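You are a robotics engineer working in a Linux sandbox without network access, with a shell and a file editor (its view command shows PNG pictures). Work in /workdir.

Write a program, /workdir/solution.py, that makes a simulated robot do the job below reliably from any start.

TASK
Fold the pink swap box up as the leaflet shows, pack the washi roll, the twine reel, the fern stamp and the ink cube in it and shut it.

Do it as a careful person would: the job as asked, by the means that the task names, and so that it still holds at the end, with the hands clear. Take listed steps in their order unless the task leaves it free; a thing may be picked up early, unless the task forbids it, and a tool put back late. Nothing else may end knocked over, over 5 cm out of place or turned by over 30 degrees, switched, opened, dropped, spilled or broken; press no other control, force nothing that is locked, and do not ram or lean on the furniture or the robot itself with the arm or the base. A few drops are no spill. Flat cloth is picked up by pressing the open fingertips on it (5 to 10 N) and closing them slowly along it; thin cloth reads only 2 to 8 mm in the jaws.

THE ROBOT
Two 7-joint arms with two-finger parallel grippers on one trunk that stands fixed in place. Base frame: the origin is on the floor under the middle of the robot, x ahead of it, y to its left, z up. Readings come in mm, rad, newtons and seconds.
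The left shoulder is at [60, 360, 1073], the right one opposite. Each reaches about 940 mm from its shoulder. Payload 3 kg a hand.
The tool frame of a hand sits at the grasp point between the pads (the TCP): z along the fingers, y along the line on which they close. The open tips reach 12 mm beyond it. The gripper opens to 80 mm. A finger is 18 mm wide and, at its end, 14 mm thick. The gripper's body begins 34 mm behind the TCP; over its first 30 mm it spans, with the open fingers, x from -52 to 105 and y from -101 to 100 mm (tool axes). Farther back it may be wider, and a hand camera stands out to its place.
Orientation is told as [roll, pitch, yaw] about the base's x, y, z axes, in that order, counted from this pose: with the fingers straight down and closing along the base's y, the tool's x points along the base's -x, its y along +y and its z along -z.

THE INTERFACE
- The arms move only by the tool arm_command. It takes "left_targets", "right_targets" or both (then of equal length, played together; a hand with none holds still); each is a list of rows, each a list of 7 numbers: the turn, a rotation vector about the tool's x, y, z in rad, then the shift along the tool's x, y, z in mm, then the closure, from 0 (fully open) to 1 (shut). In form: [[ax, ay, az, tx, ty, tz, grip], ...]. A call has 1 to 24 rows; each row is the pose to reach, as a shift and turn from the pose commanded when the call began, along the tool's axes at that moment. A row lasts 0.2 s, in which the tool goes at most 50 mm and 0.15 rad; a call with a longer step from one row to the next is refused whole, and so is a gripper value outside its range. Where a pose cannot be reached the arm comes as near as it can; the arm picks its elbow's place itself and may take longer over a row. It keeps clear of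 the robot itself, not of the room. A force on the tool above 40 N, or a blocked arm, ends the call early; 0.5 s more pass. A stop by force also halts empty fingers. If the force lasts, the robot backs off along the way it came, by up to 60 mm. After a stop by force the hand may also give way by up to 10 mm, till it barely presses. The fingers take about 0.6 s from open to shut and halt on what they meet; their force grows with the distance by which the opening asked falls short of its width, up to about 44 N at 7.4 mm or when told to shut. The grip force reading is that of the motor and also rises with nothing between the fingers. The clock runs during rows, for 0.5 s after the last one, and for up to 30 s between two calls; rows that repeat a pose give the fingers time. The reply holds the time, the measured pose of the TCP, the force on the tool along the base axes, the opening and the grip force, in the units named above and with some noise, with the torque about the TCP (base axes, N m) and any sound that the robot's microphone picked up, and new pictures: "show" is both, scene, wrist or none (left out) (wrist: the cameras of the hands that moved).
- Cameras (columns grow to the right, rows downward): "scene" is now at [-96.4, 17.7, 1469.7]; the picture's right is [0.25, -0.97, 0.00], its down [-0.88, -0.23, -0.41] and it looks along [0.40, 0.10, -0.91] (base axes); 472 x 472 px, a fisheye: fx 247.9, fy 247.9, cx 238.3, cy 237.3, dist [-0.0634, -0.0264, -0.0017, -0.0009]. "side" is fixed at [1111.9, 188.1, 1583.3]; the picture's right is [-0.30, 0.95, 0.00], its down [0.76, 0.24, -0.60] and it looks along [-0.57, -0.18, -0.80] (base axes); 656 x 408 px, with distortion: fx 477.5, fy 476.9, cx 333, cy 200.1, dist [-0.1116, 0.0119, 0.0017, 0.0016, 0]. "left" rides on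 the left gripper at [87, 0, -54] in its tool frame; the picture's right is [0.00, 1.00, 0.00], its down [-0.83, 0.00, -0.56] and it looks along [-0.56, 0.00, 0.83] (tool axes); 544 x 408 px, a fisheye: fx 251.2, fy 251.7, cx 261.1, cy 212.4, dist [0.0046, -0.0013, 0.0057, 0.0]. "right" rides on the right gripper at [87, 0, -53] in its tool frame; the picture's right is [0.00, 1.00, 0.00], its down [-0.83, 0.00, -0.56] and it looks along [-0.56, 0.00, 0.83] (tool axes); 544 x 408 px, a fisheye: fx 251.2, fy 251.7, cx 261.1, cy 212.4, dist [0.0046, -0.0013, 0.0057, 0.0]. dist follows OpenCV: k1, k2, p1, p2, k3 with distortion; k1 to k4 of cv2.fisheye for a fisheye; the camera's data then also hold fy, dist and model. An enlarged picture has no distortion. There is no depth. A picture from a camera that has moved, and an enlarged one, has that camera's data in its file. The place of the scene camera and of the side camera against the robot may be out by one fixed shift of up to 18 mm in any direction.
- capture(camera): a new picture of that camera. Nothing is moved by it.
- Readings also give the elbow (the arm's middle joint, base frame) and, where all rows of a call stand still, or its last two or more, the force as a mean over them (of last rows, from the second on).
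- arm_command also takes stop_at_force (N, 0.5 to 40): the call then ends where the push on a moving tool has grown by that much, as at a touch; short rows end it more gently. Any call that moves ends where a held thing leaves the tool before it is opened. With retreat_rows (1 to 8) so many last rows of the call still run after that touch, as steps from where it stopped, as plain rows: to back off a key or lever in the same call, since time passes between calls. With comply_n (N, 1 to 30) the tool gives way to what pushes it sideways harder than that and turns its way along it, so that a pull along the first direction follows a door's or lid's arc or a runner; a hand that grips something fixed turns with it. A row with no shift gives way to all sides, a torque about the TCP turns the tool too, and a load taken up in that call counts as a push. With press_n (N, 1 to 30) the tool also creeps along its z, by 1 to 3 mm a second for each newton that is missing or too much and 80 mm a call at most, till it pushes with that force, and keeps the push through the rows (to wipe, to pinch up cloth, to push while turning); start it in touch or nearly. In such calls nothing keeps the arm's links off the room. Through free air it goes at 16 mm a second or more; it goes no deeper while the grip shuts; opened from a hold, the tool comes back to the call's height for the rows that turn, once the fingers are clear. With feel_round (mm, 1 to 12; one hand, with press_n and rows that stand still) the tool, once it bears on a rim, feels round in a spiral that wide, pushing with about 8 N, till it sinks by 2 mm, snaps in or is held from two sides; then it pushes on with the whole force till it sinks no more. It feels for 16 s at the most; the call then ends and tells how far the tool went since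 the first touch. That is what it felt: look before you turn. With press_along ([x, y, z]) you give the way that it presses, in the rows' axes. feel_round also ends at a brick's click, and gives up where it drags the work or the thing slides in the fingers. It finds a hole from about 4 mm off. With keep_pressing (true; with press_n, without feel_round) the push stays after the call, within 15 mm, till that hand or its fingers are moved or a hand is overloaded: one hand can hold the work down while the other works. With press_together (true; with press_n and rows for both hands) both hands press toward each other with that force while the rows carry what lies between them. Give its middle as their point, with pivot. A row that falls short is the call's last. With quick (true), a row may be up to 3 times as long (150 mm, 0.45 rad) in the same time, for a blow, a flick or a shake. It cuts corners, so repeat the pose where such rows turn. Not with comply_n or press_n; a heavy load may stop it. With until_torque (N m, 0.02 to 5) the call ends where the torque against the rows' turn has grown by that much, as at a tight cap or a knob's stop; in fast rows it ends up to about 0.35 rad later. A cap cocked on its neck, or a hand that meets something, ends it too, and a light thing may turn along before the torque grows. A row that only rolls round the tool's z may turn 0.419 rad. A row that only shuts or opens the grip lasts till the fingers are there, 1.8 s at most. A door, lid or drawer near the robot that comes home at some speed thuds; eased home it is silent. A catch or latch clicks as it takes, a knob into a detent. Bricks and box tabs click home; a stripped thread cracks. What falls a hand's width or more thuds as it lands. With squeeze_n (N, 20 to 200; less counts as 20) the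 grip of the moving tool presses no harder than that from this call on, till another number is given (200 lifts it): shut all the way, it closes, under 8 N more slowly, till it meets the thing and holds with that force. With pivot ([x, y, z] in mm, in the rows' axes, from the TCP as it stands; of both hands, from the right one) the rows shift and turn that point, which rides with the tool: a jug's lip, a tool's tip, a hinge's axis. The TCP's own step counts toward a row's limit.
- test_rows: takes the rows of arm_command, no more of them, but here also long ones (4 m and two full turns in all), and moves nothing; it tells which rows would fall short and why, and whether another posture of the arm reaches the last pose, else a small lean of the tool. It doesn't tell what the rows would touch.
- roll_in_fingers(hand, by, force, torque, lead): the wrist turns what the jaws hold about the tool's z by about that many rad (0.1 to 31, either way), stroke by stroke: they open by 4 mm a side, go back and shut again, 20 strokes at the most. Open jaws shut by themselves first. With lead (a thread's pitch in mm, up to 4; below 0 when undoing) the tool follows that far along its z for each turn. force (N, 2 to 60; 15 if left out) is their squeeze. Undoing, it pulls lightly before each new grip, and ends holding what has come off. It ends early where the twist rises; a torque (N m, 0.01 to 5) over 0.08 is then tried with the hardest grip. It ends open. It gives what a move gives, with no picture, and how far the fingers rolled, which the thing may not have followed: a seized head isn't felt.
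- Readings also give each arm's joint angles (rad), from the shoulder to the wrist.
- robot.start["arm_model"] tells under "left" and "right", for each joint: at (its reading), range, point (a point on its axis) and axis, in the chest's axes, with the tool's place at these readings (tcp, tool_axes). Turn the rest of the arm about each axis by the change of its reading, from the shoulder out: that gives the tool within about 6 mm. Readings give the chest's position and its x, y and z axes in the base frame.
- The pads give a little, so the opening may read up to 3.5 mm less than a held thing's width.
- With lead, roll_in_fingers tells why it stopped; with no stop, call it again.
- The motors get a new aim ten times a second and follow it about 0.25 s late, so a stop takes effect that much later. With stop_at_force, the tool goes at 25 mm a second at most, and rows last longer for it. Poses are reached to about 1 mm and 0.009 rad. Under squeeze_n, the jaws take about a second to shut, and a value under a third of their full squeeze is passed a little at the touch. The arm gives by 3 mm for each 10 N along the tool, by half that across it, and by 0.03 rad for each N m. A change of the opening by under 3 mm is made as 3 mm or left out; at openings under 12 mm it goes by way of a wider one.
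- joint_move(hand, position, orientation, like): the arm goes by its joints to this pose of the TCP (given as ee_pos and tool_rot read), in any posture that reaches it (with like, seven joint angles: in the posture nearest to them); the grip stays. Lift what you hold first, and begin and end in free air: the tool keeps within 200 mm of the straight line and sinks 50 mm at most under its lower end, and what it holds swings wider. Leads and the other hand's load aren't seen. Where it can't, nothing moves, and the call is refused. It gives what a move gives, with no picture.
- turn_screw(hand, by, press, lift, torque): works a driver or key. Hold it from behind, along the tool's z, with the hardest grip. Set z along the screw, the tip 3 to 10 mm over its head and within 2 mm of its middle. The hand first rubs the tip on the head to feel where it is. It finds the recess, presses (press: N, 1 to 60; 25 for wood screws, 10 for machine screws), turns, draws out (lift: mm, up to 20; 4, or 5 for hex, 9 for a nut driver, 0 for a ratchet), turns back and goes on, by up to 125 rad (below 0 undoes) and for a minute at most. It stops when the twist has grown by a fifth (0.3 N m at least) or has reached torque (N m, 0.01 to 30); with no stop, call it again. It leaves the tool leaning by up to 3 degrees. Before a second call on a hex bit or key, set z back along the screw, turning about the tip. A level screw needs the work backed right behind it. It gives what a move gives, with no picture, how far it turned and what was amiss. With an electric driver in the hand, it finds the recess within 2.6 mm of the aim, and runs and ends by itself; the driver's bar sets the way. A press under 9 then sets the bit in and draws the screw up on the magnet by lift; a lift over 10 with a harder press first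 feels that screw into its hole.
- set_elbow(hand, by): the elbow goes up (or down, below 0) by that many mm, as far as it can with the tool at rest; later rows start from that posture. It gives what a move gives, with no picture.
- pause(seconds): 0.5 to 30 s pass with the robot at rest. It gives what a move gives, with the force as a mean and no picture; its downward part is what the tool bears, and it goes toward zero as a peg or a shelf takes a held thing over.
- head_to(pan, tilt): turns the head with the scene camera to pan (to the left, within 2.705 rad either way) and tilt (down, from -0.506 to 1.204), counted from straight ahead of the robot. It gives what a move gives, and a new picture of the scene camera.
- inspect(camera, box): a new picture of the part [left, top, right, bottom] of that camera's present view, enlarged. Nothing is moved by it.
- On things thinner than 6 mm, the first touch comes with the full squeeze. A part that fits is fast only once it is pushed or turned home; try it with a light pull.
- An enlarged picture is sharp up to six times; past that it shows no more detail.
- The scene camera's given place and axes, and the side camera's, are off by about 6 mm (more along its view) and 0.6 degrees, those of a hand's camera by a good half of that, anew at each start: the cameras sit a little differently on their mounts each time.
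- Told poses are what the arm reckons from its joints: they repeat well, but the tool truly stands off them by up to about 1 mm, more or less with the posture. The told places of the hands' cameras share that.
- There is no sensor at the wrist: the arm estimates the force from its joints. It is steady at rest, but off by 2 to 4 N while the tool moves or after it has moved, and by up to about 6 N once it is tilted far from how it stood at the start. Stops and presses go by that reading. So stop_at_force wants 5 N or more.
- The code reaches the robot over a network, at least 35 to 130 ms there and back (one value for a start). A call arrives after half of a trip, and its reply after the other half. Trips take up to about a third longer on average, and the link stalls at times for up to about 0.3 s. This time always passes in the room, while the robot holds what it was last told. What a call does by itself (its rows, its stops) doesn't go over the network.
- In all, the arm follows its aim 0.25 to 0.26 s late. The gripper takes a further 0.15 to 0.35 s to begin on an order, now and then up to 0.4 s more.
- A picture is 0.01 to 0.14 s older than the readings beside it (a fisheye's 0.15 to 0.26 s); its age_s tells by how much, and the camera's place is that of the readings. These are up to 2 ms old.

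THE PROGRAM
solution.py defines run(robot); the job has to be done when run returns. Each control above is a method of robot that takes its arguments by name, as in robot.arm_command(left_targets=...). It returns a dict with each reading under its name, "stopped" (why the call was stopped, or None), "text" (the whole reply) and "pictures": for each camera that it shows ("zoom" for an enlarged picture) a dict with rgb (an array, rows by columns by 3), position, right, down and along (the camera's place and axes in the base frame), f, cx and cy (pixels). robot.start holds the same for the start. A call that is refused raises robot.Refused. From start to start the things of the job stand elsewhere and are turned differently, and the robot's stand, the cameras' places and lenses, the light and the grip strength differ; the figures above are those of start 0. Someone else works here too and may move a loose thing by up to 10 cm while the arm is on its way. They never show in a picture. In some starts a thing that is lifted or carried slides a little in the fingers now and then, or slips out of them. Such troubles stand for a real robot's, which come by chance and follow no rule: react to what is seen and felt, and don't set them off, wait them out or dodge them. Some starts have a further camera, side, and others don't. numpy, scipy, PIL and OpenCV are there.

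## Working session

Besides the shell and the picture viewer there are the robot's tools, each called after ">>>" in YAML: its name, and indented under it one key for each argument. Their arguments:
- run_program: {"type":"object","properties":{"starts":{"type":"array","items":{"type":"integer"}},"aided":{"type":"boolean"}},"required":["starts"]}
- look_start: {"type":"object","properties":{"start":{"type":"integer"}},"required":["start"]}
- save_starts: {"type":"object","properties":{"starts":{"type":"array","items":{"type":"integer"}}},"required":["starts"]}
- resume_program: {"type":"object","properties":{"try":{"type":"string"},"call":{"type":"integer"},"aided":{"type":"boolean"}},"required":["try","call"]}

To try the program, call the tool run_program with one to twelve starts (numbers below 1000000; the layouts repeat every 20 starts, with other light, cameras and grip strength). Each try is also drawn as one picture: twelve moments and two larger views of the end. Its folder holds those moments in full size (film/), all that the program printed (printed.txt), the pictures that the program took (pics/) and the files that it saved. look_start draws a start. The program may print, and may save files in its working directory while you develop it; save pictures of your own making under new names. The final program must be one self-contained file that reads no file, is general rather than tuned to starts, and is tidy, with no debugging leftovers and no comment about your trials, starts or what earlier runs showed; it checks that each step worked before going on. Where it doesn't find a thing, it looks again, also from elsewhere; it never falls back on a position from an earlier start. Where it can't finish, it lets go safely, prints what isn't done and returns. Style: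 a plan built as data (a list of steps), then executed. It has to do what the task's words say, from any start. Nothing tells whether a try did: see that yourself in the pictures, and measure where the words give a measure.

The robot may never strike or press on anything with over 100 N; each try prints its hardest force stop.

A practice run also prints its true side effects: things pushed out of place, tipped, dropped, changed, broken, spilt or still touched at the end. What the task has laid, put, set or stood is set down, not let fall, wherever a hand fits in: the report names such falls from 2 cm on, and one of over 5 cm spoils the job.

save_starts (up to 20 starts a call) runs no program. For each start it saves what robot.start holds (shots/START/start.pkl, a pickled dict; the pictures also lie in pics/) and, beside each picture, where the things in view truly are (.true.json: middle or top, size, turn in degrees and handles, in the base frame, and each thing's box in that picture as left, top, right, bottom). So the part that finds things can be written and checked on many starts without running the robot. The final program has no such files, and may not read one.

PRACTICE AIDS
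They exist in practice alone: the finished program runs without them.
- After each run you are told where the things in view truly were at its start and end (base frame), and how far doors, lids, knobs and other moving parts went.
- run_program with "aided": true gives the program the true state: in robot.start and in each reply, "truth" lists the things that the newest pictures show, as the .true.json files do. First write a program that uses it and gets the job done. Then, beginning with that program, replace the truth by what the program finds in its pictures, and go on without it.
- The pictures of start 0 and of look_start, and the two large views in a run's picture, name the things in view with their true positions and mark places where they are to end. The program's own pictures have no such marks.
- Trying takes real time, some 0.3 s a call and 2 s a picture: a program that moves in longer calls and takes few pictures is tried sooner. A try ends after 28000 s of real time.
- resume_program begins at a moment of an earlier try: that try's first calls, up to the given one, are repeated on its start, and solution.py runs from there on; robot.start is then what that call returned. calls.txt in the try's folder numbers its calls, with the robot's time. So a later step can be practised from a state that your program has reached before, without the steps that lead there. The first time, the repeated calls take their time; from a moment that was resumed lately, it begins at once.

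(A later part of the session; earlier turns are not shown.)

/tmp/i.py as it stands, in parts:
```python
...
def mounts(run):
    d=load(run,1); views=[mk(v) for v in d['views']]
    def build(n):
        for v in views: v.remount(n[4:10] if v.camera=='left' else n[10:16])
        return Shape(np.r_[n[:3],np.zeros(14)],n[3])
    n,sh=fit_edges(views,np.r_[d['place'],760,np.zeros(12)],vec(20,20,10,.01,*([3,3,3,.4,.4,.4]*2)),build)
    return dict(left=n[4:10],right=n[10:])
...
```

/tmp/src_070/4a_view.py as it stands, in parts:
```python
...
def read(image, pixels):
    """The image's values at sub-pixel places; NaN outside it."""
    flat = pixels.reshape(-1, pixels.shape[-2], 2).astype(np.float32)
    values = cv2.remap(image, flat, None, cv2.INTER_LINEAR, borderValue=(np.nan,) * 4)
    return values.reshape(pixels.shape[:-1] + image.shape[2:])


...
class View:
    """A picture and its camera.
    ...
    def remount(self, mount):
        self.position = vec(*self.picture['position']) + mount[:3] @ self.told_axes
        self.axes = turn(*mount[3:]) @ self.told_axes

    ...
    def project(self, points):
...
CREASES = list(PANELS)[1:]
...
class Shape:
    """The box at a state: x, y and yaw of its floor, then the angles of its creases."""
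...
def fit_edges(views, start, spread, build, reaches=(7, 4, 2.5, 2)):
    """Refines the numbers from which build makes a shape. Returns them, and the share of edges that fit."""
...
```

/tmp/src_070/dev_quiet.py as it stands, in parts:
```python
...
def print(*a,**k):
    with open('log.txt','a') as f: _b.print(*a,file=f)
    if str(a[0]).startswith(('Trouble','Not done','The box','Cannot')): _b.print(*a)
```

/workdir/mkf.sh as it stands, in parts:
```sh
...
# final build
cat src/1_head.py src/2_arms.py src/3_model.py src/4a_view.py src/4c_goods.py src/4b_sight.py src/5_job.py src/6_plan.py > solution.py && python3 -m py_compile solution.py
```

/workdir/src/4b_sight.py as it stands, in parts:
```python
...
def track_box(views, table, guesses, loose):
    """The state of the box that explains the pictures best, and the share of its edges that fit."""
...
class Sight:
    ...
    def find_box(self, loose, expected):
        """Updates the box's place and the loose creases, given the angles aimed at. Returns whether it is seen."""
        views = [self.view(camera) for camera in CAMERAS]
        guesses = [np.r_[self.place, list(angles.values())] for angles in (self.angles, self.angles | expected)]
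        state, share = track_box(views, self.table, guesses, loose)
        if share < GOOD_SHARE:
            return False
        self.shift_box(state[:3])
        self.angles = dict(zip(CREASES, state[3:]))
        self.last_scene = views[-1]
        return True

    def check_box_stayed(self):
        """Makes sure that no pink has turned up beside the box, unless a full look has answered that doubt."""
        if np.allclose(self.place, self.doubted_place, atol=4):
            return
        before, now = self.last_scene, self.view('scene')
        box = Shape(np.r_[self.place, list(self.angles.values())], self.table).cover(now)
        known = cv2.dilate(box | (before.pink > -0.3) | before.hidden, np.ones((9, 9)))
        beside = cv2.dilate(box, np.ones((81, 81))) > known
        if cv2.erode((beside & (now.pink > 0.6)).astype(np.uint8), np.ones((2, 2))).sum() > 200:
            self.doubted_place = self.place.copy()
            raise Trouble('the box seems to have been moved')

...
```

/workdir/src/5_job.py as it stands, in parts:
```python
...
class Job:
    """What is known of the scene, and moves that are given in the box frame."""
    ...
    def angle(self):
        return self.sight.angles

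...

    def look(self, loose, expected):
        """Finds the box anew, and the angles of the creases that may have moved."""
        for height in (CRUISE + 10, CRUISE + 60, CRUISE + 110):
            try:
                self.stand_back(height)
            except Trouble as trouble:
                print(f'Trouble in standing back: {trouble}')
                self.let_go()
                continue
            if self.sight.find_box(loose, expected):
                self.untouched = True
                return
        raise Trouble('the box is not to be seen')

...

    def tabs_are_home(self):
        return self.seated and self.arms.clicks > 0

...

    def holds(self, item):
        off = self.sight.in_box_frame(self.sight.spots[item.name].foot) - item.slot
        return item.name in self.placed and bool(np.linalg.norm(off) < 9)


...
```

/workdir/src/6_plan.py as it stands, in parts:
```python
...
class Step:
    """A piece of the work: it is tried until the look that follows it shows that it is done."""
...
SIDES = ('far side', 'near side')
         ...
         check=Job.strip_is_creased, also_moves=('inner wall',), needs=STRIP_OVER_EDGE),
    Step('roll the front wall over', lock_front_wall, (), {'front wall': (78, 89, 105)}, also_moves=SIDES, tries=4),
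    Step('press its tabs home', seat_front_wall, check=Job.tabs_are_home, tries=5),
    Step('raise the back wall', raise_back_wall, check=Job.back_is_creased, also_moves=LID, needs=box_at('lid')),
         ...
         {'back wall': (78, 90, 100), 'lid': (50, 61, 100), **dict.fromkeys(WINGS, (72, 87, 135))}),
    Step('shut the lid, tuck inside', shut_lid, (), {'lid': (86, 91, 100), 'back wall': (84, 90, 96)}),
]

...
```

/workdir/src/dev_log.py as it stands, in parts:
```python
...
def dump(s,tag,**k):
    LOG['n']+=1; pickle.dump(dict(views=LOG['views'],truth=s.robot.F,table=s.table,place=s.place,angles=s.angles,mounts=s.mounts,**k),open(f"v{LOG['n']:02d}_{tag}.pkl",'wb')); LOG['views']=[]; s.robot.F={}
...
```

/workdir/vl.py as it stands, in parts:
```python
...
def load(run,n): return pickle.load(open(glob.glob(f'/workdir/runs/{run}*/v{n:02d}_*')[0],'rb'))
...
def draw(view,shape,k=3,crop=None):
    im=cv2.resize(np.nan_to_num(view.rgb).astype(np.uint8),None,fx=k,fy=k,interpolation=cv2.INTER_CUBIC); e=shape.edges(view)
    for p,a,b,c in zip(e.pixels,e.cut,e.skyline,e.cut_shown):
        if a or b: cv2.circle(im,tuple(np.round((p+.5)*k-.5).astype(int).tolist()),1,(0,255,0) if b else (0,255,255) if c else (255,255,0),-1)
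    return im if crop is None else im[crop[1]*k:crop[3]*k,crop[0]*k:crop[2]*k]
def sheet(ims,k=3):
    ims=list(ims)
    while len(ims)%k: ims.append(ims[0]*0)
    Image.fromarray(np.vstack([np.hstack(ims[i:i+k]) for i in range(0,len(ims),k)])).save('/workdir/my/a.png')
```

```bash
cd /workdir; sed -n 205,242p runs/080_start1007/trace.txt | sed 's/ q[^ ]*//' | cut -c1-130;  sed -n 326,350p runs/080_start1007/trace.txt | sed 's/ q[^ ]*//' | cut -c1-130; cat > /tmp/ov.py <<'EOF'
import sys
exec(open('/workdir/vl.py').read())
run=sys.argv[1]; rows=[]
for n in sys.argv[2:]:
    d=load(run,int(n)); st=np.r_[d['place'],list(d['angles'].values())]; sh=Shape(st,d['table']); row=[]
    print(n,{k:round(v) for k,v in d['angles'].items()})
    for a in d['views'][-3:]:
        v=View(*a); c=v.project(np.array([[*d['place'][:2],d['table']+25]]))[0]; h=105 if a[1]!='scene' else 90
        im=draw(v,sh,3); raw=cv2.resize(np.nan_to_num(v.rgb).astype(np.uint8),None,fx=3,fy=3,interpolation=cv2.INTER_CUBIC)
        f=lambda im:cv2.resize(cv2.getRectSubPix(im,(6*h,4*h),(float(c[0]*3),float(c[1]*3))),(510,340))
        row.append(f(im))
    rows+=row
sheet(rows)
EOF
python3 /tmp/ov.py 080_start1007 14 15 17 41
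```

```text
468.9 raise_front_wall:1284 r [ -36.  -135.8   95.8] F[ 0.2 -0.5  0.8] w0.0 
470.6 stand_back:966 l [ 21.1  45.8 142.7] F[ 0.2 -2.  -1. ] w59.9 
471.8 stand_back:966 r [ -35.6 -136.2  149.5] F[-0.4 -2.  -1.8] w0.0 
472.8 stand_back:968 l [ 21.   45.7 149.8] F[-3.3 -1.8 -0.8] w59.9 
474.6 stand_back:968 l [ 32.3 240.  159.8] F[ 0.5 -1.3  0.3] w79.9 
476.2 stand_back:968 r [   0.3 -180.5  160.3] F[-0.4 -0.4 -0.8] w79.9 
== roll the front wall over
486.1 lock_front_wall:1313 r [  -0.4 -159.3  150.5] F[-0.3 -0.  -0.2] w50.0 
487.3 lock_front_wall:1313 r [   0.2 -159.7  100.4] F[ 0.8 -2.1  1.3] w50.0 
488.8 pin_end:958 l [ 12.  102.8 150.3] F[-0.3  0.4  1. ] w59.9 
490.0 pin_end:958 l [ 11.8 102.6  60.9] F[ 0.1  1.6 -1.3] w59.9 
491.5 pin_end:958 l [ 12.3 102.9  12. ] F[ 0.  -0.4  0.8] w59.9 
493.1 pin_end:958 l [ 12.6 102.7   7.2] F[-2.1 -0.2  0.6] w59.9 stopped in row 5 (left hand): the force on the tool changed by as 
495.1 pin_end:958 l [ 12.7 102.7   6.8] F[-6.1 -1.7 14.9] w59.9 
497.0 lock_front_wall:1315 r [  -0.5 -151.5   51.7] F[-0.2 -0.2 -0.2] w50.0 
499.7 lock_front_wall:1317 r [  -0.6 -123.3   60.7] F[-0.1 -2.6  1.1] w46.6 
503.8 lock_front_wall:1317 r [ -0.9 -76.7  49.8] F[ 0. -2.  2.] w59.2 
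505.6 lock_front_wall:1317 r [  0.1 -63.9  45.6] F[-0.9 -3.2  5. ] w36.6 
507.4 lock_front_wall:1317 r [  0.1 -64.5  32.6] F[ 0.5 -1.   4. ] w32.6 
509.1 lock_front_wall:1317 r [  0.3 -67.   18.9] F[2.3 0.4 3.7] w25.5 
511.6 lock_front_wall:1320 r [  0.2 -69.4  20.3] F[ 1.5 -1.1 -0.3] w20.4 
513.0 lock_front_wall:1320 r [  0.2 -70.4  20.9] F[ 0.9  2.  -1. ] w19.6 
514.4 lock_front_wall:1320 r [  0.4 -71.4  21.8] F[0.4 2.  0.1] w17.0 
516.3 lock_front_wall:1320 r [ -0.3 -73.4  22.4] F[ 1.5  1.3 -0.1] w14.4 
518.2 lock_front_wall:1320 r [  0.3 -75.8  21.9] F[ 3.6  0.3 -2.5] w9.2 
519.5 push_tabs_in:1336 r [  0.5 -76.   19.8] F[ 1.9 -2.2  1.9] w9.2 
520.7 push_tabs_in:1336 r [  0.5 -75.9  19.8] F[ 0.9 -3.3  5.6] w9.2 
521.9 push_tabs_in:1336 r [  0.5 -75.9  19.8] F[-0.5 -4.7  9.9] w9.2 
523.1 push_tabs_in:1336 r [  0.5 -75.8  19.8] F[-1.6 -6.1 14.3] w9.2 
524.2 push_tabs_in:1336 r [  0.5 -75.6  19.8] F[-2.8 -7.6 18.7] w9.2 
525.6 push_tabs_in:1336 r [  0.6 -75.5  19.7] F[-4.1 -9.4 23.5] w9.2 
526.8 push_tabs_in:1336 r [  1.2 -75.8  12. ] F[ 1.8 -3.8  9.9] w9.6 heard: click, click
527.8 push_tabs_in:1340 r [  1.2 -75.9  12.1] F[ 2.3 -1.  -0.5] w9.6 
529.5 lock_front_wall:1323 r [  1.  -76.1  12.2] F[ 1.3 -1.6 -0.3] w39.6 
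530.7 lock_front_wall:1324 r [  0.8 -75.8  70.1] F[-0.3 -0.9 -0.2] w39.6 
532.3 lock_front_wall:1325 r [ -20.2 -170.    99.6] F[-0.8 -0.6 -1.2] w39.6 
534.1 stand_back:966 l [ 11.7 102.9 144.8] F[ 1.9  0.  -1.7] w59.9 
535.3 stand_back:966 r [ -19.4 -169.8  150.2] F[ 0.4  1.2 -0.8] w39.6 
691.5 stand_back:966 r [ -19.6 -170.7  149.7] F[-0.1 -2.1  1.2] w40.3 
692.5 stand_back:968 l [ 11.8 103.1 150.1] F[ 1.2 -1.4 -1. ] w59.9 
694.0 stand_back:968 l [ 28.5 240.2 160.1] F[-1.1 -1.7  0. ] w79.9 
696.6 stand_back:968 r [  -0.  -179.1  160.3] F[-0.5 -2.6  1.9] w79.9 
== press its tabs home
705.1 seat_front_wall:1354 r [ -0.2 -68.2 149.9] F[ 0.  -0.7 -0.6] w0.0 
706.3 seat_front_wall:1354 r [ -0.5 -67.6  66. ] F[ 0.  -0.6  0.2] w0.0 
707.6 seat_front_wall:1356 r [ -0.2 -68.7  50.7] F[-1.1 -0.3 -0.1] w0.0 
709.4 seat_front_wall:1358 r [  0.  -68.1  45.4] F[-2.3 -1.3  5.2] w0.0 
710.5 seat_front_wall:1358 r [ -0.  -67.5  44.8] F[-2.9 -2.2  7.7] w0.0 
711.7 seat_front_wall:1358 r [  0.  -67.4  44.5] F[-1.8 -0.6  9.5] w0.0 
712.9 seat_front_wall:1358 r [ -0.1 -66.8  44. ] F[-2.4 -0.7 12.9] w0.0 
714.1 seat_front_wall:1358 r [  0.2 -66.8  43.2] F[-3.8 -1.3 16.3] w0.0 
715.2 seat_front_wall:1358 r [  0.2 -66.8  42.8] F[-3.6 -1.7 19. ] w0.0 
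716.5 seat_front_wall:1358 r [  0.1 -66.9  42.5] F[-5.8 -4.1 23.8] w0.0 
718.1 seat_front_wall:1365 r [ -0.3 -68.2  66.4] F[-0.2 -0.8 -0.1] w0.0 
719.5 stand_back:966 r [ -0.3 -69.  149.8] F[-0.4  1.2  0.7] w0.0 
723.0 stand_back:968 r [   0.1 -179.4  159.8] F[1.3 0.3 0.8] w79.5 
724.0 stand_back:968 l [ 26.9 239.8 160.4] F[-0.2 -1.6  2. ] w79.9 
== raise the back wall
== slide the box into place
728.5 grip_front_wall:1112 r [  0.2 -76.3 149.5] F[-0.7 -1.2  0. ] w29.6 
729.7 grip_front_wall:1112 r [ -0.6 -76.6  69.9] F[-0.9 -0.6 -0.2] w29.6 
732.2 grip_front_wall:1114 r [  0.3 -75.6  24.1] F[ 0.3 -0.7  0.7] w29.6 
734.6 grip_front_wall:1116 r [  0.4 -75.5  24.4] F[ 0.3 -0.5  0.3] w9.6 
14 {'front wall': 71, 'wall top': 87, 'inner wall': 92, 'back wall': 1, 'lid': -1, 'tuck': 1, 'far side': 91, 'near side': 88, 'far front ear': 80, 'near front ear': 88, 'far back ear': 89, 'near back ear': 85, 'far wing': 1, 'near wing': 0}
15 {'front wall': 70, 'wall top': 87, 'inner wall': 92, 'back wall': 1, 'lid': -1, 'tuck': 1, 'far side': 91, 'near side': 88, 'far front ear': 80, 'near front ear': 88, 'far back ear': 89, 'near back ear': 85, 'far wing': 2, 'near wing': 0}
17 {'front wall': 87, 'wall top': 87, 'inner wall': 92, 'back wall': 1, 'lid': -1, 'tuck': 1, 'far side': 90, 'near side': 88, 'far front ear': 80, 'near front ear': 87, 'far back ear': 89, 'near back ear': 84, 'far wing': 2, 'near wing': 0}
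41 {'front wall': 88, 'wall top': 87, 'inner wall': 92, 'back wall': 96, 'lid': 83, 'tuck': 92, 'far side': 92, 'near side': 91, 'far front ear': 80, 'near front ear': 87, 'far back ear': 88, 'near back ear': 83, 'far wing': 100, 'near wing': 95}
```

View /workdir/my/a.png

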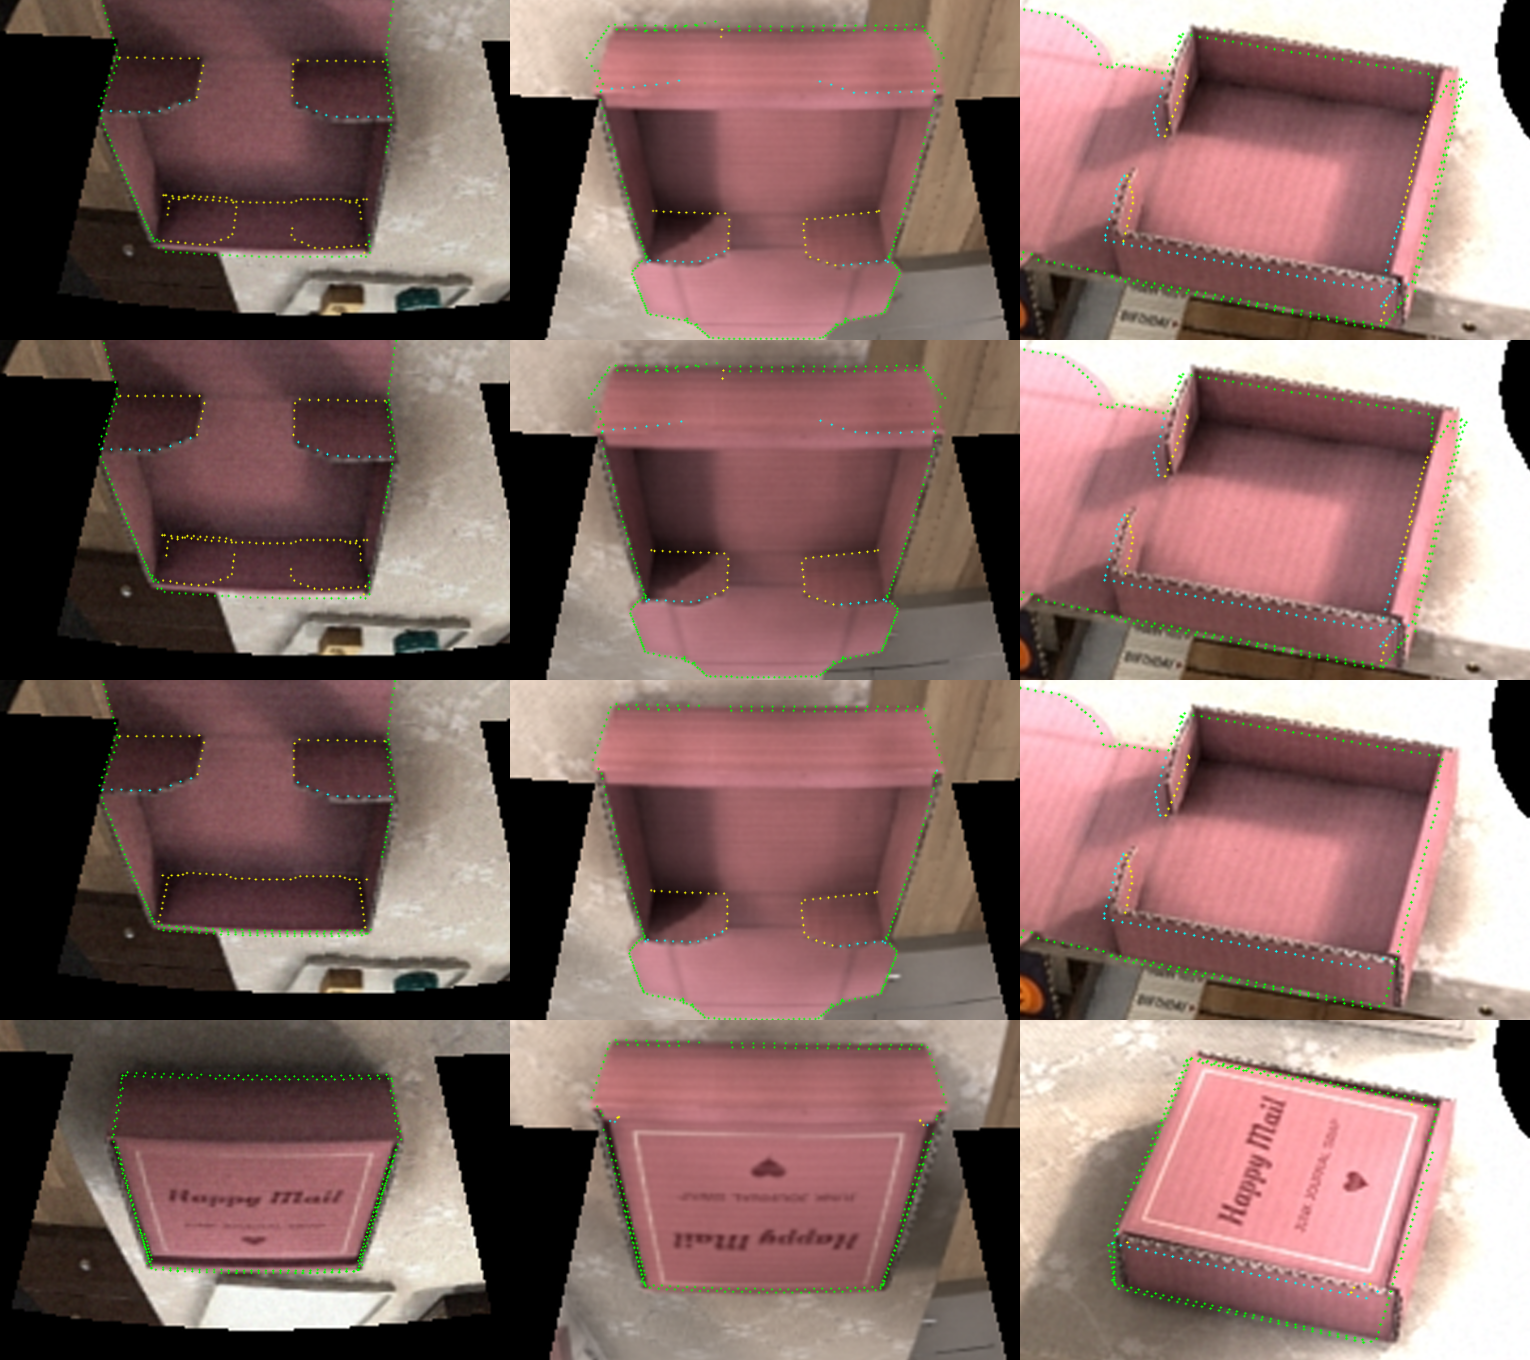

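```bash
cd /workdir; cat src/4a_view.py
```

```text
# ---------------------------------------------------------------------------------------------- pictures

def read(image, pixels):
    """The image's values at sub-pixel places; NaN outside it."""
    flat = pixels.reshape(-1, pixels.shape[-2], 2).astype(np.float32)
    values = cv2.remap(image, flat, None, cv2.INTER_LINEAR, borderValue=(np.nan,) * 4)
    return values.reshape(pixels.shape[:-1] + image.shape[2:])


def gripper_blinds(tool):
    """Outlines of what an open gripper hides from its own camera."""
    return [tool.position + np.array([(10, y, z) for y in span(y0, y1, 10)]
                                     + [(10, y, -60) for y in span(y1, y0, 10)]) @ tool.axes.T
            for y0, y1, z in ((-95, -30, 17), (30, 95, 17), (-250, 250, -27))]


def arm_blinds(tool, elbow, picture):
    """Discs that cover a hand and its forearm in a picture from afar."""
    balls = [(tool.position + tool.axes @ point, radius) for point, radius in (
        ((0, -46, -12), 30), ((0, 46, -12), 30), ((0, -60, -70), 55), ((0, 60, -70), 55), ((80, 0, -65), 45),
        ((0, 0, -80), 65), ((0, 0, -130), 65), ((0, 0, -170), 70))]
    wrist = tool.position - WRIST * tool.axes[:, 2]
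    balls += [(point, 85) for point in np.linspace(wrist, elbow, 12)]
    ring = np.outer(cos(span(0, 360, 20)), picture['right']) + np.outer(sin(span(0, 360, 20)), picture['down'])
    return [point + radius * ring for point, radius in balls]


class View:
    """A picture and its camera.

    The mount is a shift and a turn that correct the camera's told place. The blinds outline what the robot hides.
    """

    def __init__(self, picture, camera, mount, blinds=()):
        self.camera, self.picture = camera, picture
        self.told_axes = np.array([picture[axis] for axis in ('right', 'down', 'along')], float)
        self.remount(mount)
        self.rgb = picture['rgb'].astype(np.float32)
        self.hidden = hidden = self._unlit() | (self.cover(blinds) > 0)
        red, green, blue = cv2.split(self.rgb)
        light, chroma = red + green + blue, red + blue - 2 * green
        lit = ~hidden & (light > np.median(light[~hidden]) * 0.6)
        chroma -= light * np.percentile(chroma[lit] / light[lit], 35)
        self.pink = np.clip(cv2.GaussianBlur(chroma / (light + 60), (0, 0), 0.8) / 0.06 - 1.2, -1, 1) * ~hidden
        self.chroma = np.where(hidden, np.nan, cv2.GaussianBlur(chroma, (0, 0), 0.6)).astype(np.float32)
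        self.shade = np.where(hidden, np.nan, cv2.GaussianBlur(np.log(light + 40), (0, 0), 0.6)).astype(np.float32)
        self.rgb[hidden] = np.nan

    def remount(self, mount):
        self.position = vec(*self.picture['position']) + mount[:3] @ self.told_axes
        self.axes = turn(*mount[3:]) @ self.told_axes

    def _unlit(self):
        """The pixels that lie outside the lens's circle."""
        dark = (cv2.blur(self.rgb.max(axis=2), (5, 5)) < 12).astype(np.uint8)
        rows, columns = np.indices(dark.shape)
        off_axis = np.hypot(columns - self.picture['cx'], rows - self.picture['cy']) / self.picture['f']
        return (cv2.dilate(dark, np.ones((11, 11))) > 0) & (off_axis > 0.85)

    def project(self, points):
        local = (points - self.position) @ self.axes.T
        aside = np.hypot(local[..., 0], local[..., 1]) + 1e-9
        angle = np.arctan2(aside, local[..., 2])
        if self.picture.get('model') == 'fisheye':
            bent = angle * np.polyval([*self.picture['dist'][3::-1], 1], np.minimum(angle, 1.3) ** 2)
        else:
            bent = np.tan(np.minimum(angle, 1.3))
        focal = self.picture['f'], self.picture.get('fy', self.picture['f'])
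        middle = self.picture['cx'], self.picture['cy']
        return local[..., :2] * (bent / aside)[..., None] * focal + middle

    def cover(self, outlines):
        """A mask of the pixels inside any of these outlines."""
        mask = np.zeros(self.rgb.shape[:2], np.uint8)
        for outline in outlines:
            cv2.fillPoly(mask, [np.round(self.project(outline) * 16).astype(np.int32)], 1, shift=4)
        return mask

    def from_above(self, image, middle, half, step=1.0):
        """What the image shows of a level square round a point; rows run along y, columns along x."""
        x, y = np.meshgrid(*[np.arange(-half, half + step / 2, step)] * 2)
        return read(image, self.project(middle + np.dstack((x, y, 0 * x))))


# ---------------------------------------------------------------------------------------------- the box in pictures

FLAT_ORIGIN = vec(120, 175)


def draw_flat_blank():
    """The number of the panel, counted from 1, at each millimetre of the flat blank."""
    flat = np.zeros((484, 241), np.uint8)
    for number, panel in enumerate(PANELS.values(), 1):
        cv2.fillPoly(flat, [np.round(np.array(panel.outline) + FLAT_ORIGIN).astype(np.int32)], number)
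    return flat


def trace_rims():
    """Points along the panels' outlines: their panel, place and outward direction on the flat blank."""
    rows = []
    for number, panel in enumerate(PANELS.values()):
        corners = np.array(panel.outline, float)
        sense = np.sign(cv2.contourArea(corners.astype(np.float32), True))
        for a, b in zip(corners, np.roll(corners, -1, axis=0)):
            count = max(1, round(np.linalg.norm(b - a) / 5))
            outward = sense * vec(b[1] - a[1], a[0] - b[0]) / np.linalg.norm(b - a)
            rows += [(number, *a + (b - a) * (k + 0.5) / count, 0, *outward, 0) for k in range(count)]
    rows = np.array(rows)
    return rows[:, 0].astype(int), rows[:, 1:4], rows[:, 4:]


FLAT_BLANK = draw_flat_blank()
RIM_PANEL, RIM_POINT, RIM_OUTWARD = trace_rims()
CREASES = list(PANELS)[1:]


def is_cut(panel, point, outward):
    """Whether the outline is a cut edge at this point, and not a crease."""
    name = list(PANELS)[panel]
    column, row = np.round((point + 1.8 * outward)[:2] + FLAT_ORIGIN).astype(int)
    beyond = list(PANELS)[FLAT_BLANK[row, column] - 1] if FLAT_BLANK[row, column] else ''
    return not beyond or name != PANELS[beyond].parent and beyond != PANELS[name].parent


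RIM_IS_CUT = np.array([is_cut(*rim) for rim in zip(RIM_PANEL, RIM_POINT, RIM_OUTWARD)])


class Shape:
    """The box at a state: x, y and yaw of its floor, then the angles of its creases."""

    def __init__(self, state, table):
        frames = {'floor': (turn(z=state[2]), vec(*state[:2], table + CARD / 2))}
        for name, angle in zip(CREASES, state[3:]):
            panel = PANELS[name]
            axes, origin = frames[panel.parent]
            folded = axes @ turn(*vec(*panel.axis) * angle)
            frames[name] = folded, origin + (axes - folded)[:, :2] @ panel.hinge
        self.axes, self.origins = map(np.array, zip(*frames.values()))
        angles = dict(zip(CREASES, state[3:]))
        self.covered = np.array([name.endswith('ear') and angles[name.split()[1] + ' wall'] > 75
                                 for name in PANELS])[RIM_PANEL]
        self.outward = np.einsum('nij,nj->ni', self.axes[RIM_PANEL], RIM_OUTWARD)
        self.middle_rim = np.einsum('nij,nj->ni', self.axes[RIM_PANEL], RIM_POINT) + self.origins[RIM_PANEL]

    def rim(self, view):
        """The outlines of the pink: the faces turned to the camera, and the cuts along the flutes."""
        normals = self.axes[:, :, 2]
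        facing = np.tanh(((view.position - self.origins) * normals).sum(axis=1) / 10)
        cut_shown = np.clip(((view.position - self.middle_rim) * self.outward).sum(axis=1) / 10, 0, 1)
        depth = CARD * (0.5 - cut_shown * RIM_IS_CUT * RIM_OUTWARD[:, 1] ** 2)
        return self.middle_rim + (normals * facing[:, None])[RIM_PANEL] * depth[:, None]

    def cover(self, view):
        return view.cover(np.split(self.rim(view), np.flatnonzero(np.diff(RIM_PANEL)) + 1))

    def first_hit(self, view, points):
        """How far before each point its line of sight first meets card; -inf where it meets none."""
        eye = np.einsum('pji,pj->pi', self.axes, view.position - self.origins)[:, None]
        rays = (points - view.position) @ self.axes
        share = -eye[..., 2] / (rays[..., 2] + 1e-9)
        spot = np.clip(eye[..., :2] + share[..., None] * rays[..., :2] + FLAT_ORIGIN + 0.5,
                       0, vec(*FLAT_BLANK.shape[::-1]) - 1).astype(int)
        met = (FLAT_BLANK[spot[..., 1], spot[..., 0]] == np.arange(1, len(PANELS) + 1)[:, None]) & (share > 0)
        return (1 - np.where(met, share, np.inf).min(axis=0)) * np.linalg.norm(points - view.position, axis=1)

    def edges(self, view):
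        """The rim as the camera sees it."""
        rim = self.rim(view)
        along = np.cross(self.axes[RIM_PANEL, :, 2], self.outward)
        sight = (rim - view.position) / np.linalg.norm(rim - view.position, axis=1, keepdims=True)
        across = np.cross(along, sight)
        across *= np.sign((across * self.outward).sum(axis=1, keepdims=True)) / np.linalg.norm(
            across, axis=1, keepdims=True)
        pixels = view.project(rim)
        tangent, beyond = view.project(rim + along) - pixels, view.project(rim + across) - pixels
        normal = tangent[:, ::-1] * (1, -1)
        normal *= np.sign((normal * beyond).sum(axis=1, keepdims=True)) / np.linalg.norm(normal, axis=1, keepdims=True)
        face_on = abs((self.axes[RIM_PANEL, :, 2] * sight).sum(axis=1)) > 0.12
        seen = (self.first_hit(view, rim) < 3) & face_on & ~self.covered
        skyline = seen & np.isinf(self.first_hit(view, rim + 3.5 * across))
        cut_shown = seen & RIM_IS_CUT & ((self.outward * sight).sum(axis=1) < -0.45)
        return Edges(pixels, normal, np.linalg.norm(tangent, axis=1), seen & RIM_IS_CUT, skyline, cut_shown)


class Edges(NamedTuple):
    pixels: np.ndarray
    normal: np.ndarray                      # in the picture, away from the panel
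    scale: np.ndarray                       # pixels for each millimetre along the edge
    cut: np.ndarray                         # a cut edge that nothing hides
    skyline: np.ndarray                     # an edge with no card behind it
    cut_shown: np.ndarray                   # a cut edge whose grey flutes face the camera

    def profiles(self, image, which, offsets):
        return read(image, self.pixels[which, None] + offsets[:, None] * self.normal[which, None])


def overlap(views, shape):
    """Pink pixels less other pixels under the shape."""
    return sum(float((view.pink * shape.cover(view)).sum()) for view in views)


def likeness(views, shape):
    """The overlap, plus a reward where a cut edge inside the outline lies on an edge of the picture."""
    total = overlap(views, shape)
    for view in views:
        edges = shape.edges(view)
        which = edges.cut & ~edges.skyline
        if which.any():
            inner, on, outer = edges.profiles(view.chroma, which, vec(-1.3, 0.8, 3)).T
            step = np.diff(edges.profiles(view.shade, which, vec(-1.5, 1.8)))[:, 0]
            flutes = (np.minimum(inner, outer) - on) / (inner + 20) / 0.08
            evidence = np.clip(np.maximum(flutes, abs(step) / 0.2), 0, 1) - 0.35
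            total += 15 * np.nansum(evidence * edges.scale[which])
    return total


def climb(score, state, moves):
    """Takes whichever of the moves raises the score, until none does."""
    best, improved = score(state), True
    while improved:
        improved = False
        for move in moves:
            for way in (move, -move):
                while (value := score(state + way)) > best:
                    state, best, improved = state + way, value, True
    return state


def match_edges(view, shape, reach):
    """Looks across each edge of the shape for the place where the pink ends."""
    edges = shape.edges(view)
    which = np.flatnonzero(edges.skyline | edges.cut_shown)
    offsets = np.arange(-reach - 1.5, reach + 1.6, 0.5)
    chroma = edges.profiles(view.chroma, which, offsets)
    fall = np.nan_to_num(chroma[:, :-4] - chroma[:, 4:])
    best = fall[:, 1:-1].argmax(axis=1) + 1
    before, peak, after = (fall[np.arange(len(best)), best + k] for k in (-1, 0, 1))
    found = np.isfinite(chroma).all(axis=1) & (peak > np.maximum(before, after)) & (
        peak > np.where(edges.skyline[which], 0.25, 0.12) * np.maximum(np.nan_to_num(chroma).max(axis=1), 50))
    offset = offsets[best + 2] + 0.25 * (before - after) / np.minimum(before - 2 * peak + after, -1e-6)
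    normal = edges.normal[which]
    share = found.sum() / max(np.isfinite(chroma).all(axis=1).sum(), 40)
    return which[found], normal[found], ((edges.pixels[which] * normal).sum(axis=1) + offset)[found], share


def fit_edges(views, start, spread, build, reaches=(7, 4, 2.5, 2)):
    """Refines the numbers from which build makes a shape. Returns them, and the share of edges that fit."""
    numbers = start
    for reach in reaches:
        shape = build(numbers)
        matches = [match_edges(view, shape, reach) for view in views]

        def misfit(steps):
            shape = build(start + steps * spread)
            off = np.concatenate([(view.project(shape.rim(view)[which]) * normal).sum(axis=1) - place
                                  for view, (which, normal, place, _) in zip(views, matches)])
            soft = reach / 4
            return np.concatenate((np.sign(off) * soft * np.sqrt(np.log1p((off / soft) ** 2)), steps))

        numbers = start + least_squares(misfit, (numbers - start) / spread, diff_step=None, max_nfev=8).x * spread
    build(numbers)
    return numbers, [match[3] for match in matches]
```

```bash
cd /workdir; cat > /tmp/ov2.py <<'EOF'
import sys
exec(open('/workdir/vl.py').read())
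run=sys.argv[1]; ims=[]
m=load(run,3)['mounts']; print(m)
for n in sys.argv[2:]:
    d=load(run,int(n)); st=np.r_[d['place'],list(d['angles'].values())]; sh=Shape(st,d['table'])
    a=[a for a in d['views'] if a[1]=='scene'][-1]
    v=View(a[0],a[1],m['scene'],a[3]); print(n,d['place'],d['table'],v.rgb.shape,v.position)
    ims.append(draw(v,sh,1))
sheet(ims,2)
EOF
python3 /tmp/ov2.py 080_start1007 1 3 5 13; head -22 runs/080_start1007/log.txt | cut -c1-150
```

```text
{'left': array([ 0.5,  3.2,  4.2,  0.3, -0.2,  0.3]), 'right': array([-1.3,  0.9,  4.5,  0.2,  0.1,  0.1]), 'scene': array([ 14.4, -20.6, -16.6,   2.2,   0.9,  -0.3])}
1 [543.  126.8   6. ] 762.8782162405654 (472, 472, 3) [ -69.2    4.5 1510.6]
3 [542.6 127.3   6. ] 759.9002068446005 (472, 472, 3) [ -69.2    4.6 1510.6]
5 [447.3 170.1  -2.3] 759.9002068446005 (472, 472, 3) [ -69.2    4.5 1510.6]
13 [450.3 169.5  -1.3] 759.9002068446005 (472, 472, 3) [ -69.2    4.5 1510.6]
0 find the blank and the table
54 find the goods
   edge 403.2 0.0
   v2 goods 128 w45/3 0.91 - t36/3u 0.90 - f34/3 0.83 - i33/3 0.86 -
   tray_end -46
   v3 [542.6 127.3   6. ]  fit 0.93 1s 
63 fold the far side up
63 slide the blank into place
   v4 [476.1 168.9  -2.8]  fit 0.97 1s 
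   v5 [447.3 170.1  -2.3]  fit 0.96 1s 
   v6 [444.1 172.7   0.3]  fit 0.98 3s far_side=84 far_front_ear=2 far_back_ear=3
182 fold the near side up
   v7 [451.8 171.2   2.2]  fit 0.98 3s near_side=84 near_front_ear=1 near_back_ear=2
237 fold the front ears in
   v8 [452.3 171.8   2.2]  fit 0.97 4s far_side=72 near_side=73 far_front_ear=80 near_front_ear=89
288 fold the back ears in
288 bring the back ears within reach
   v9 [473.4 171.1   1.6]  fit 0.97 1s 
   v10 [473.7 171.    1.6]  fit 0.95 4s far_side=72 near_side=73 far_back_ear=89 near_back_ear=86
372 square the sides
   v11 [474.  170.9   1.5]  fit 0.89 2s far_side=85 near_side=84
405 raise the front wall
```

View /workdir/my/a.png

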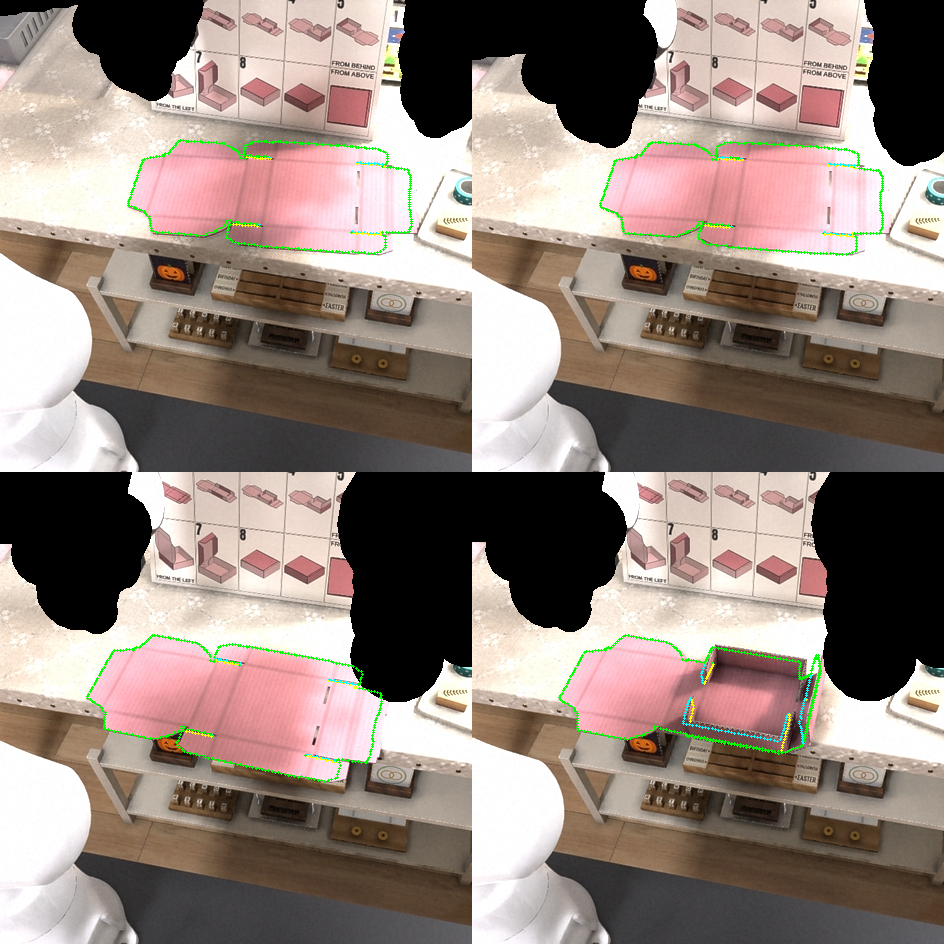

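```bash
cd /workdir; nproc; free -g | head -2; for d in runs/0[5-8]*; do n=$(ls $d/v*_box.pkl 2>/dev/null | wc -l); [ $n -gt 12 ] && echo -n "${d#runs/}:$n "; done; echo; ls /tmp/*.py | tr '\n' ' '
```

```text
2
               total        used        free      shared  buff/cache   available
Mem:               3           0           3           0           0           3
053_start0:22 056_start123:24 056_start144:13 057_start113:21 057_start126:20 057_start135:25 057_start144:25 058_start121:26 058_start133:28 058_start146:28 059_start122:28 059_start134:14 059_start150:28 059_start166:19 060_start125:33 060_start127:29 060_start134:28 060_start166:33 065_start128:28 068_start132:30 068_start136:28 068_start137:27 068_start138:28 068_start139:27 068_start140:26 068_start149:28 068_start151:30 074_start140:13 075_start140:13 077_start140:17 080_start1007:33 080_start108268:28 080_start42642:27 
/tmp/c.py /tmp/d.py /tmp/dev_lock.py /tmp/dev_lock2.py /tmp/dev_resume.py /tmp/e.py /tmp/f.py /tmp/g.py /tmp/h.py /tmp/hs.py /tmp/hs2.py /tmp/i.py /tmp/j.py /tmp/k.py /tmp/l.py /tmp/mn.py /tmp/ov.py /tmp/ov2.py /tmp/sc.py /tmp/sh.py /tmp/sm.py /tmp/solution_070.py /tmp/st.py /tmp/sw.py /tmp/tc.py /tmp/wedge.py /tmp/x.py 
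```

```bash
cd /workdir; cat > /tmp/ev.py <<'EOF'
import sys,os
os.environ['OMP_NUM_THREADS']='1'; os.environ['OPENBLAS_NUM_THREADS']='1'
exec(open('/workdir/vl.py').read())
cv2.setNumThreads(1)
mode=sys.argv[1]; out={}
def retrue(views,state,table,mount):
    sc=views[-1]
    def build(n):
        sc.remount(n[:6]); return Shape(n[6:],table)
    spread=np.r_[2,2,2,.2,.2,.2,3,3,1,np.full(len(CREASES),1.0)]
    n,sh=fit_edges(views,np.r_[mount,state],spread,build,(5,3))
    return n[:6]
for run in sys.argv[2:]:
    mount=None; rows=[]
    for f in sorted(glob.glob(f'/workdir/runs/{run}/v*_box.pkl')):
        d=pickle.load(open(f,'rb'))
        if mount is None: mount=d['mounts']['scene'].copy()
        views=[View(a[0],a[1],mount if a[1]=='scene' else a[2],a[3]) for a in d['views'][-3:]]
        b=d['before']; e=b.copy()
        for k,v in d['expected'].items(): e[3+CREASES.index(k)]=v
        if mode=='base': st=np.r_[d['place'],list(d['angles'].values())]; st,share=track_box(views,d['table'],[b,e],d['loose'])
        else:
            st,share=track_box(views,d['table'],[b,e],d['loose'])
            mount=retrue(views,st,d['table'],mount)
        rows.append(dict(f=f,st=st,share=share,tp=d['tp'],T=d['T'],loose=d['loose'],mount=mount.copy()))
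    out[run]=rows
    pickle.dump(out,open(f'/tmp/ev_{mode}.pkl','wb'))
EOF
R="080_start1007 068_start132 068_start136 068_start137 068_start138 068_start139 068_start140 068_start149 068_start151 065_start128 060_start125 060_start127 060_start134 060_start166"
(timeout 570 python3 /tmp/ev.py base $R &  timeout 570 python3 /tmp/ev.py new $R; wait) 2>&1 | tail; python3 -c "
import pickle
for m in('base','new'): print(list(pickle.load(open(f'/tmp/ev_{m}.pkl','rb'))))"
```

```text
['080_start1007', '068_start132', '068_start136', '068_start137', '068_start138', '068_start139', '068_start140', '068_start149', '068_start151', '065_start128']
['080_start1007', '068_start132', '068_start136', '068_start137', '068_start138', '068_start139', '068_start140', '068_start149', '068_start151']
```

```bash
cd /workdir; cat > /tmp/evr.py <<'EOF'
import pickle,numpy as np,sys
np.set_printoptions(precision=1,suppress=True,linewidth=200)
exec(open('/workdir/vl.py').read())
D={m:pickle.load(open(f'/tmp/ev_{m}.pkl','rb')) for m in sys.argv[1:]}
runs=[r for r in D[sys.argv[1]] if all(r in d for d in D.values())]
for m,d in D.items():
    P=[];A={};S=[];big=[]
    for r in runs:
        for row in d[r]:
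            S.append(row['share'])
            if row['tp'] is not None: P.append(row['st'][:3]-row['tp'])
            for k in row['loose']:
                if k in row['T']:
                    e=row['st'][3+CREASES.index(k)]-row['T'][k]; A.setdefault(k,[]).append(e)
                    if abs(e)>9 and k not in('wall top','inner wall'): big.append(f"{r[-3:]}:{row['f'][-11:-8]} {k} {e:.0f}")
    P=np.array(P); print(m,'share %.3f'%np.mean(S),'place mean',P.mean(0),'sd',P.std(0).round(2).tolist(),'max',abs(P).max(0))
    print('  ',' '.join(f'{k.replace(" ","_")} {np.sqrt(np.mean(np.square(v))):.1f}' for k,v in A.items())); print('  ',big)
    for row in d['080_start1007']:
        n=int(row['f'][-10:-8])
        if n in(5,11,13,14,15,16,17,38,40,41,42,43): print('    ',n,'%.2f'%row['share'],row['mount'],{k:round(row['st'][3+CREASES.index(k)]) for k in row['loose'][:2]})
EOF
python3 /tmp/evr.py base new
```

```text
base share 0.918 place mean [ 0.1 -0.1 -0. ] sd [0.68, 0.76, 0.27] max [1.7 2.4 0.7]
   far_front_ear 0.9 far_back_ear 1.3 near_front_ear 1.1 front_wall 2.1 wall_top 7.6 inner_wall 7.8 back_wall 1.5 lid 1.8 far_wing 6.6 tuck 5.1 near_wing 4.9
   ['132:v39 far wing 11', '136:v38 far wing 10', '136:v38 near wing 10', '139:v36 far wing 11', '140:v35 far wing 10']
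     5 0.96 [ 14.4 -20.6 -16.6   2.2   0.9  -0.3] {}
     11 0.89 [ 14.4 -20.6 -16.6   2.2   0.9  -0.3] {'far side': 85, 'near side': 84}
     13 0.90 [ 14.4 -20.6 -16.6   2.2   0.9  -0.3] {'front wall': 47, 'wall top': 50}
     14 0.81 [ 14.4 -20.6 -16.6   2.2   0.9  -0.3] {'front wall': 71, 'far side': 91}
     15 0.80 [ 14.4 -20.6 -16.6   2.2   0.9  -0.3] {'front wall': 70, 'far side': 91}
     16 0.81 [ 14.4 -20.6 -16.6   2.2   0.9  -0.3] {'front wall': 70, 'far side': 91}
     17 0.92 [ 14.4 -20.6 -16.6   2.2   0.9  -0.3] {'front wall': 87, 'far side': 90}
     38 0.75 [ 14.4 -20.6 -16.6   2.2   0.9  -0.3] {'back wall': 11, 'lid': 6}
     40 0.67 [ 14.4 -20.6 -16.6   2.2   0.9  -0.3] {'back wall': 96, 'lid': 55}
     41 0.77 [ 14.4 -20.6 -16.6   2.2   0.9  -0.3] {'lid': 83, 'back wall': 96}
     42 0.74 [ 14.4 -20.6 -16.6   2.2   0.9  -0.3] {'lid': 83, 'back wall': 96}
     43 0.73 [ 14.4 -20.6 -16.6   2.2   0.9  -0.3] {'lid': 83, 'back wall': 96}
new share 0.928 place mean [-0.1  0.1 -0. ] sd [0.69, 0.72, 0.27] max [1.6 2.1 0.7]
   far_front_ear 1.3 far_back_ear 1.1 near_front_ear 1.7 front_wall 3.0 wall_top 6.0 inner_wall 10.0 back_wall 1.7 lid 1.7 far_wing 6.3 tuck 5.0 near_wing 3.7
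   ['139:v36 far wing 11']
     5 0.97 [  9.4 -20.   -8.9   2.2   0.8  -0.4] {}
     11 0.95 [-0.7 -5.5  7.5  1.3  0.5 -0.5] {'far side': 84, 'near side': 85}
     13 0.95 [-3.  -2.8  7.9  1.1  0.4 -0.6] {'front wall': 47, 'wall top': 50}
     14 0.93 [-3.5 -2.   8.6  1.1  0.4 -0.7] {'front wall': 85, 'far side': 89}
     15 0.92 [-4.8 -1.4 10.4  1.   0.3 -0.6] {'front wall': 88, 'far side': 89}
     16 0.93 [-5.5 -0.8 10.2  1.   0.3 -0.7] {'front wall': 90, 'far side': 89}
     17 0.94 [-6.  -0.6 10.   1.   0.2 -0.6] {'front wall': 89, 'far side': 90}
     38 0.85 [-0.1 -4.1 -2.3  1.2  0.5 -0.5] {'back wall': 11, 'lid': 6}
     40 0.78 [-1.7 -4.1  0.7  1.2  0.5 -0.5] {'back wall': 89, 'lid': 64}
     41 0.94 [-1.3 -5.9  2.9  1.2  0.5 -0.4] {'lid': 95, 'back wall': 88}
     42 0.98 [-1.4 -7.2  4.4  1.3  0.4 -0.4] {'lid': 93, 'back wall': 89}
     43 0.97 [-1.8 -8.2  4.9  1.4  0.4 -0.4] {'lid': 93, 'back wall': 89}
```

```bash
cd /workdir; python3 - <<'EOF'
import pickle,numpy as np
exec(open('/workdir/vl.py').read())
for m in('base','new'):
    d=pickle.load(open(f'/tmp/ev_{m}.pkl','rb'))
    print(m,[(round(r[-1]['st'][3+CREASES.index('back wall')]),round(r[-1]['st'][3+CREASES.index('lid')]),r[-1]['T'].get('lid')) for r in d.values()])
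p='src/4b_sight.py'; s=open(p).read()
s=s.replace('''        self.angles = dict(zip(CREASES, state[3:]))
        self.last_scene = views[-1]
        return True
''','''        self.angles = dict(zip(CREASES, state[3:]))
        self.true_scene_camera(views, state)
        return True

    def true_scene_camera(self, views, state):
        """Trues the scene camera a little further; the box's raised walls tell more than the flat blank does."""
        def build(numbers):
            self.last_scene.remount(numbers[:6])
            return Shape(numbers[6:], self.table)

        self.last_scene = views[-1]
        spread = np.r_[2, 2, 2, 0.2, 0.2, 0.2, 3, 3, 1, np.ones(len(CREASES))]
        numbers, _ = fit_edges(views, np.r_[self.mounts['scene'], state], spread, build, (5, 3))
        self.mounts['scene'] = numbers[:6]
''')
open(p,'w').write(s)
p='src/5_job.py'; s=open(p).read()
s=s.replace('''    def tabs_are_home(self):
''','''    def wall_is_rolled(self):
        return self.arms.clicks > 0 or 78 < self.angle['front wall'] < 105

    def tabs_are_home(self):
''')
s=s.replace('''    def holds(self, item):
''','''    def lid_is_level(self):
        return self.angle['back wall'] + self.angle['lid'] > 176

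    def holds(self, item):
''')
open(p,'w').write(s)
p='src/6_plan.py'; s=open(p).read()
s=s.replace('''    Step('roll the front wall over', lock_front_wall, (), {'front wall': (78, 89, 105)}, also_moves=SIDES, tries=4),
''','''    Step('roll the front wall over', lock_front_wall, (), {'front wall': (45, 89, 120)},
         check=Job.wall_is_rolled, also_moves=SIDES, tries=4),
''')
s=s.replace('''    Step('shut the lid, tuck inside', shut_lid, (), {'lid': (86, 91, 100), 'back wall': (84, 90, 96)}),
''','''    Step('shut the lid, tuck inside', shut_lid, (), {'lid': (80, 91, 102), 'back wall': (82, 90, 100)},
         check=Job.lid_is_level),
''')
open(p,'w').write(s)
EOF
./mkf.sh; awk 'length>120' solution.py; python3 -m pyflakes solution.py; wc -l solution.py; cp solution.py /tmp/solution_081.py; rm -rf /tmp/src_081; cp -r src /tmp/src_081; du -sh runs; df -h /workdir | tail -1
```

```text
base [(96, 83, None), (90, 91, 91.9), (90, 93, 92.2), (89, 93, 91.9), (90, 92, 91.8), (90, 92, 91.7), (89, 92, 91.7), (90, 92, 91.8), (90, 91, 91.0), (90, 92, 92.2)]
new [(89, 93, None), (88, 94, 91.9), (89, 93, 92.2), (88, 94, 91.9), (89, 93, 91.8), (89, 93, 91.7), (88, 94, 91.7), (89, 93, 91.8), (88, 93, 91.0)]
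1755 solution.py
6.1G	runs
/dev/vda        252G  7.6G   74G  10% /
python3.13: No module named pyflakes
```

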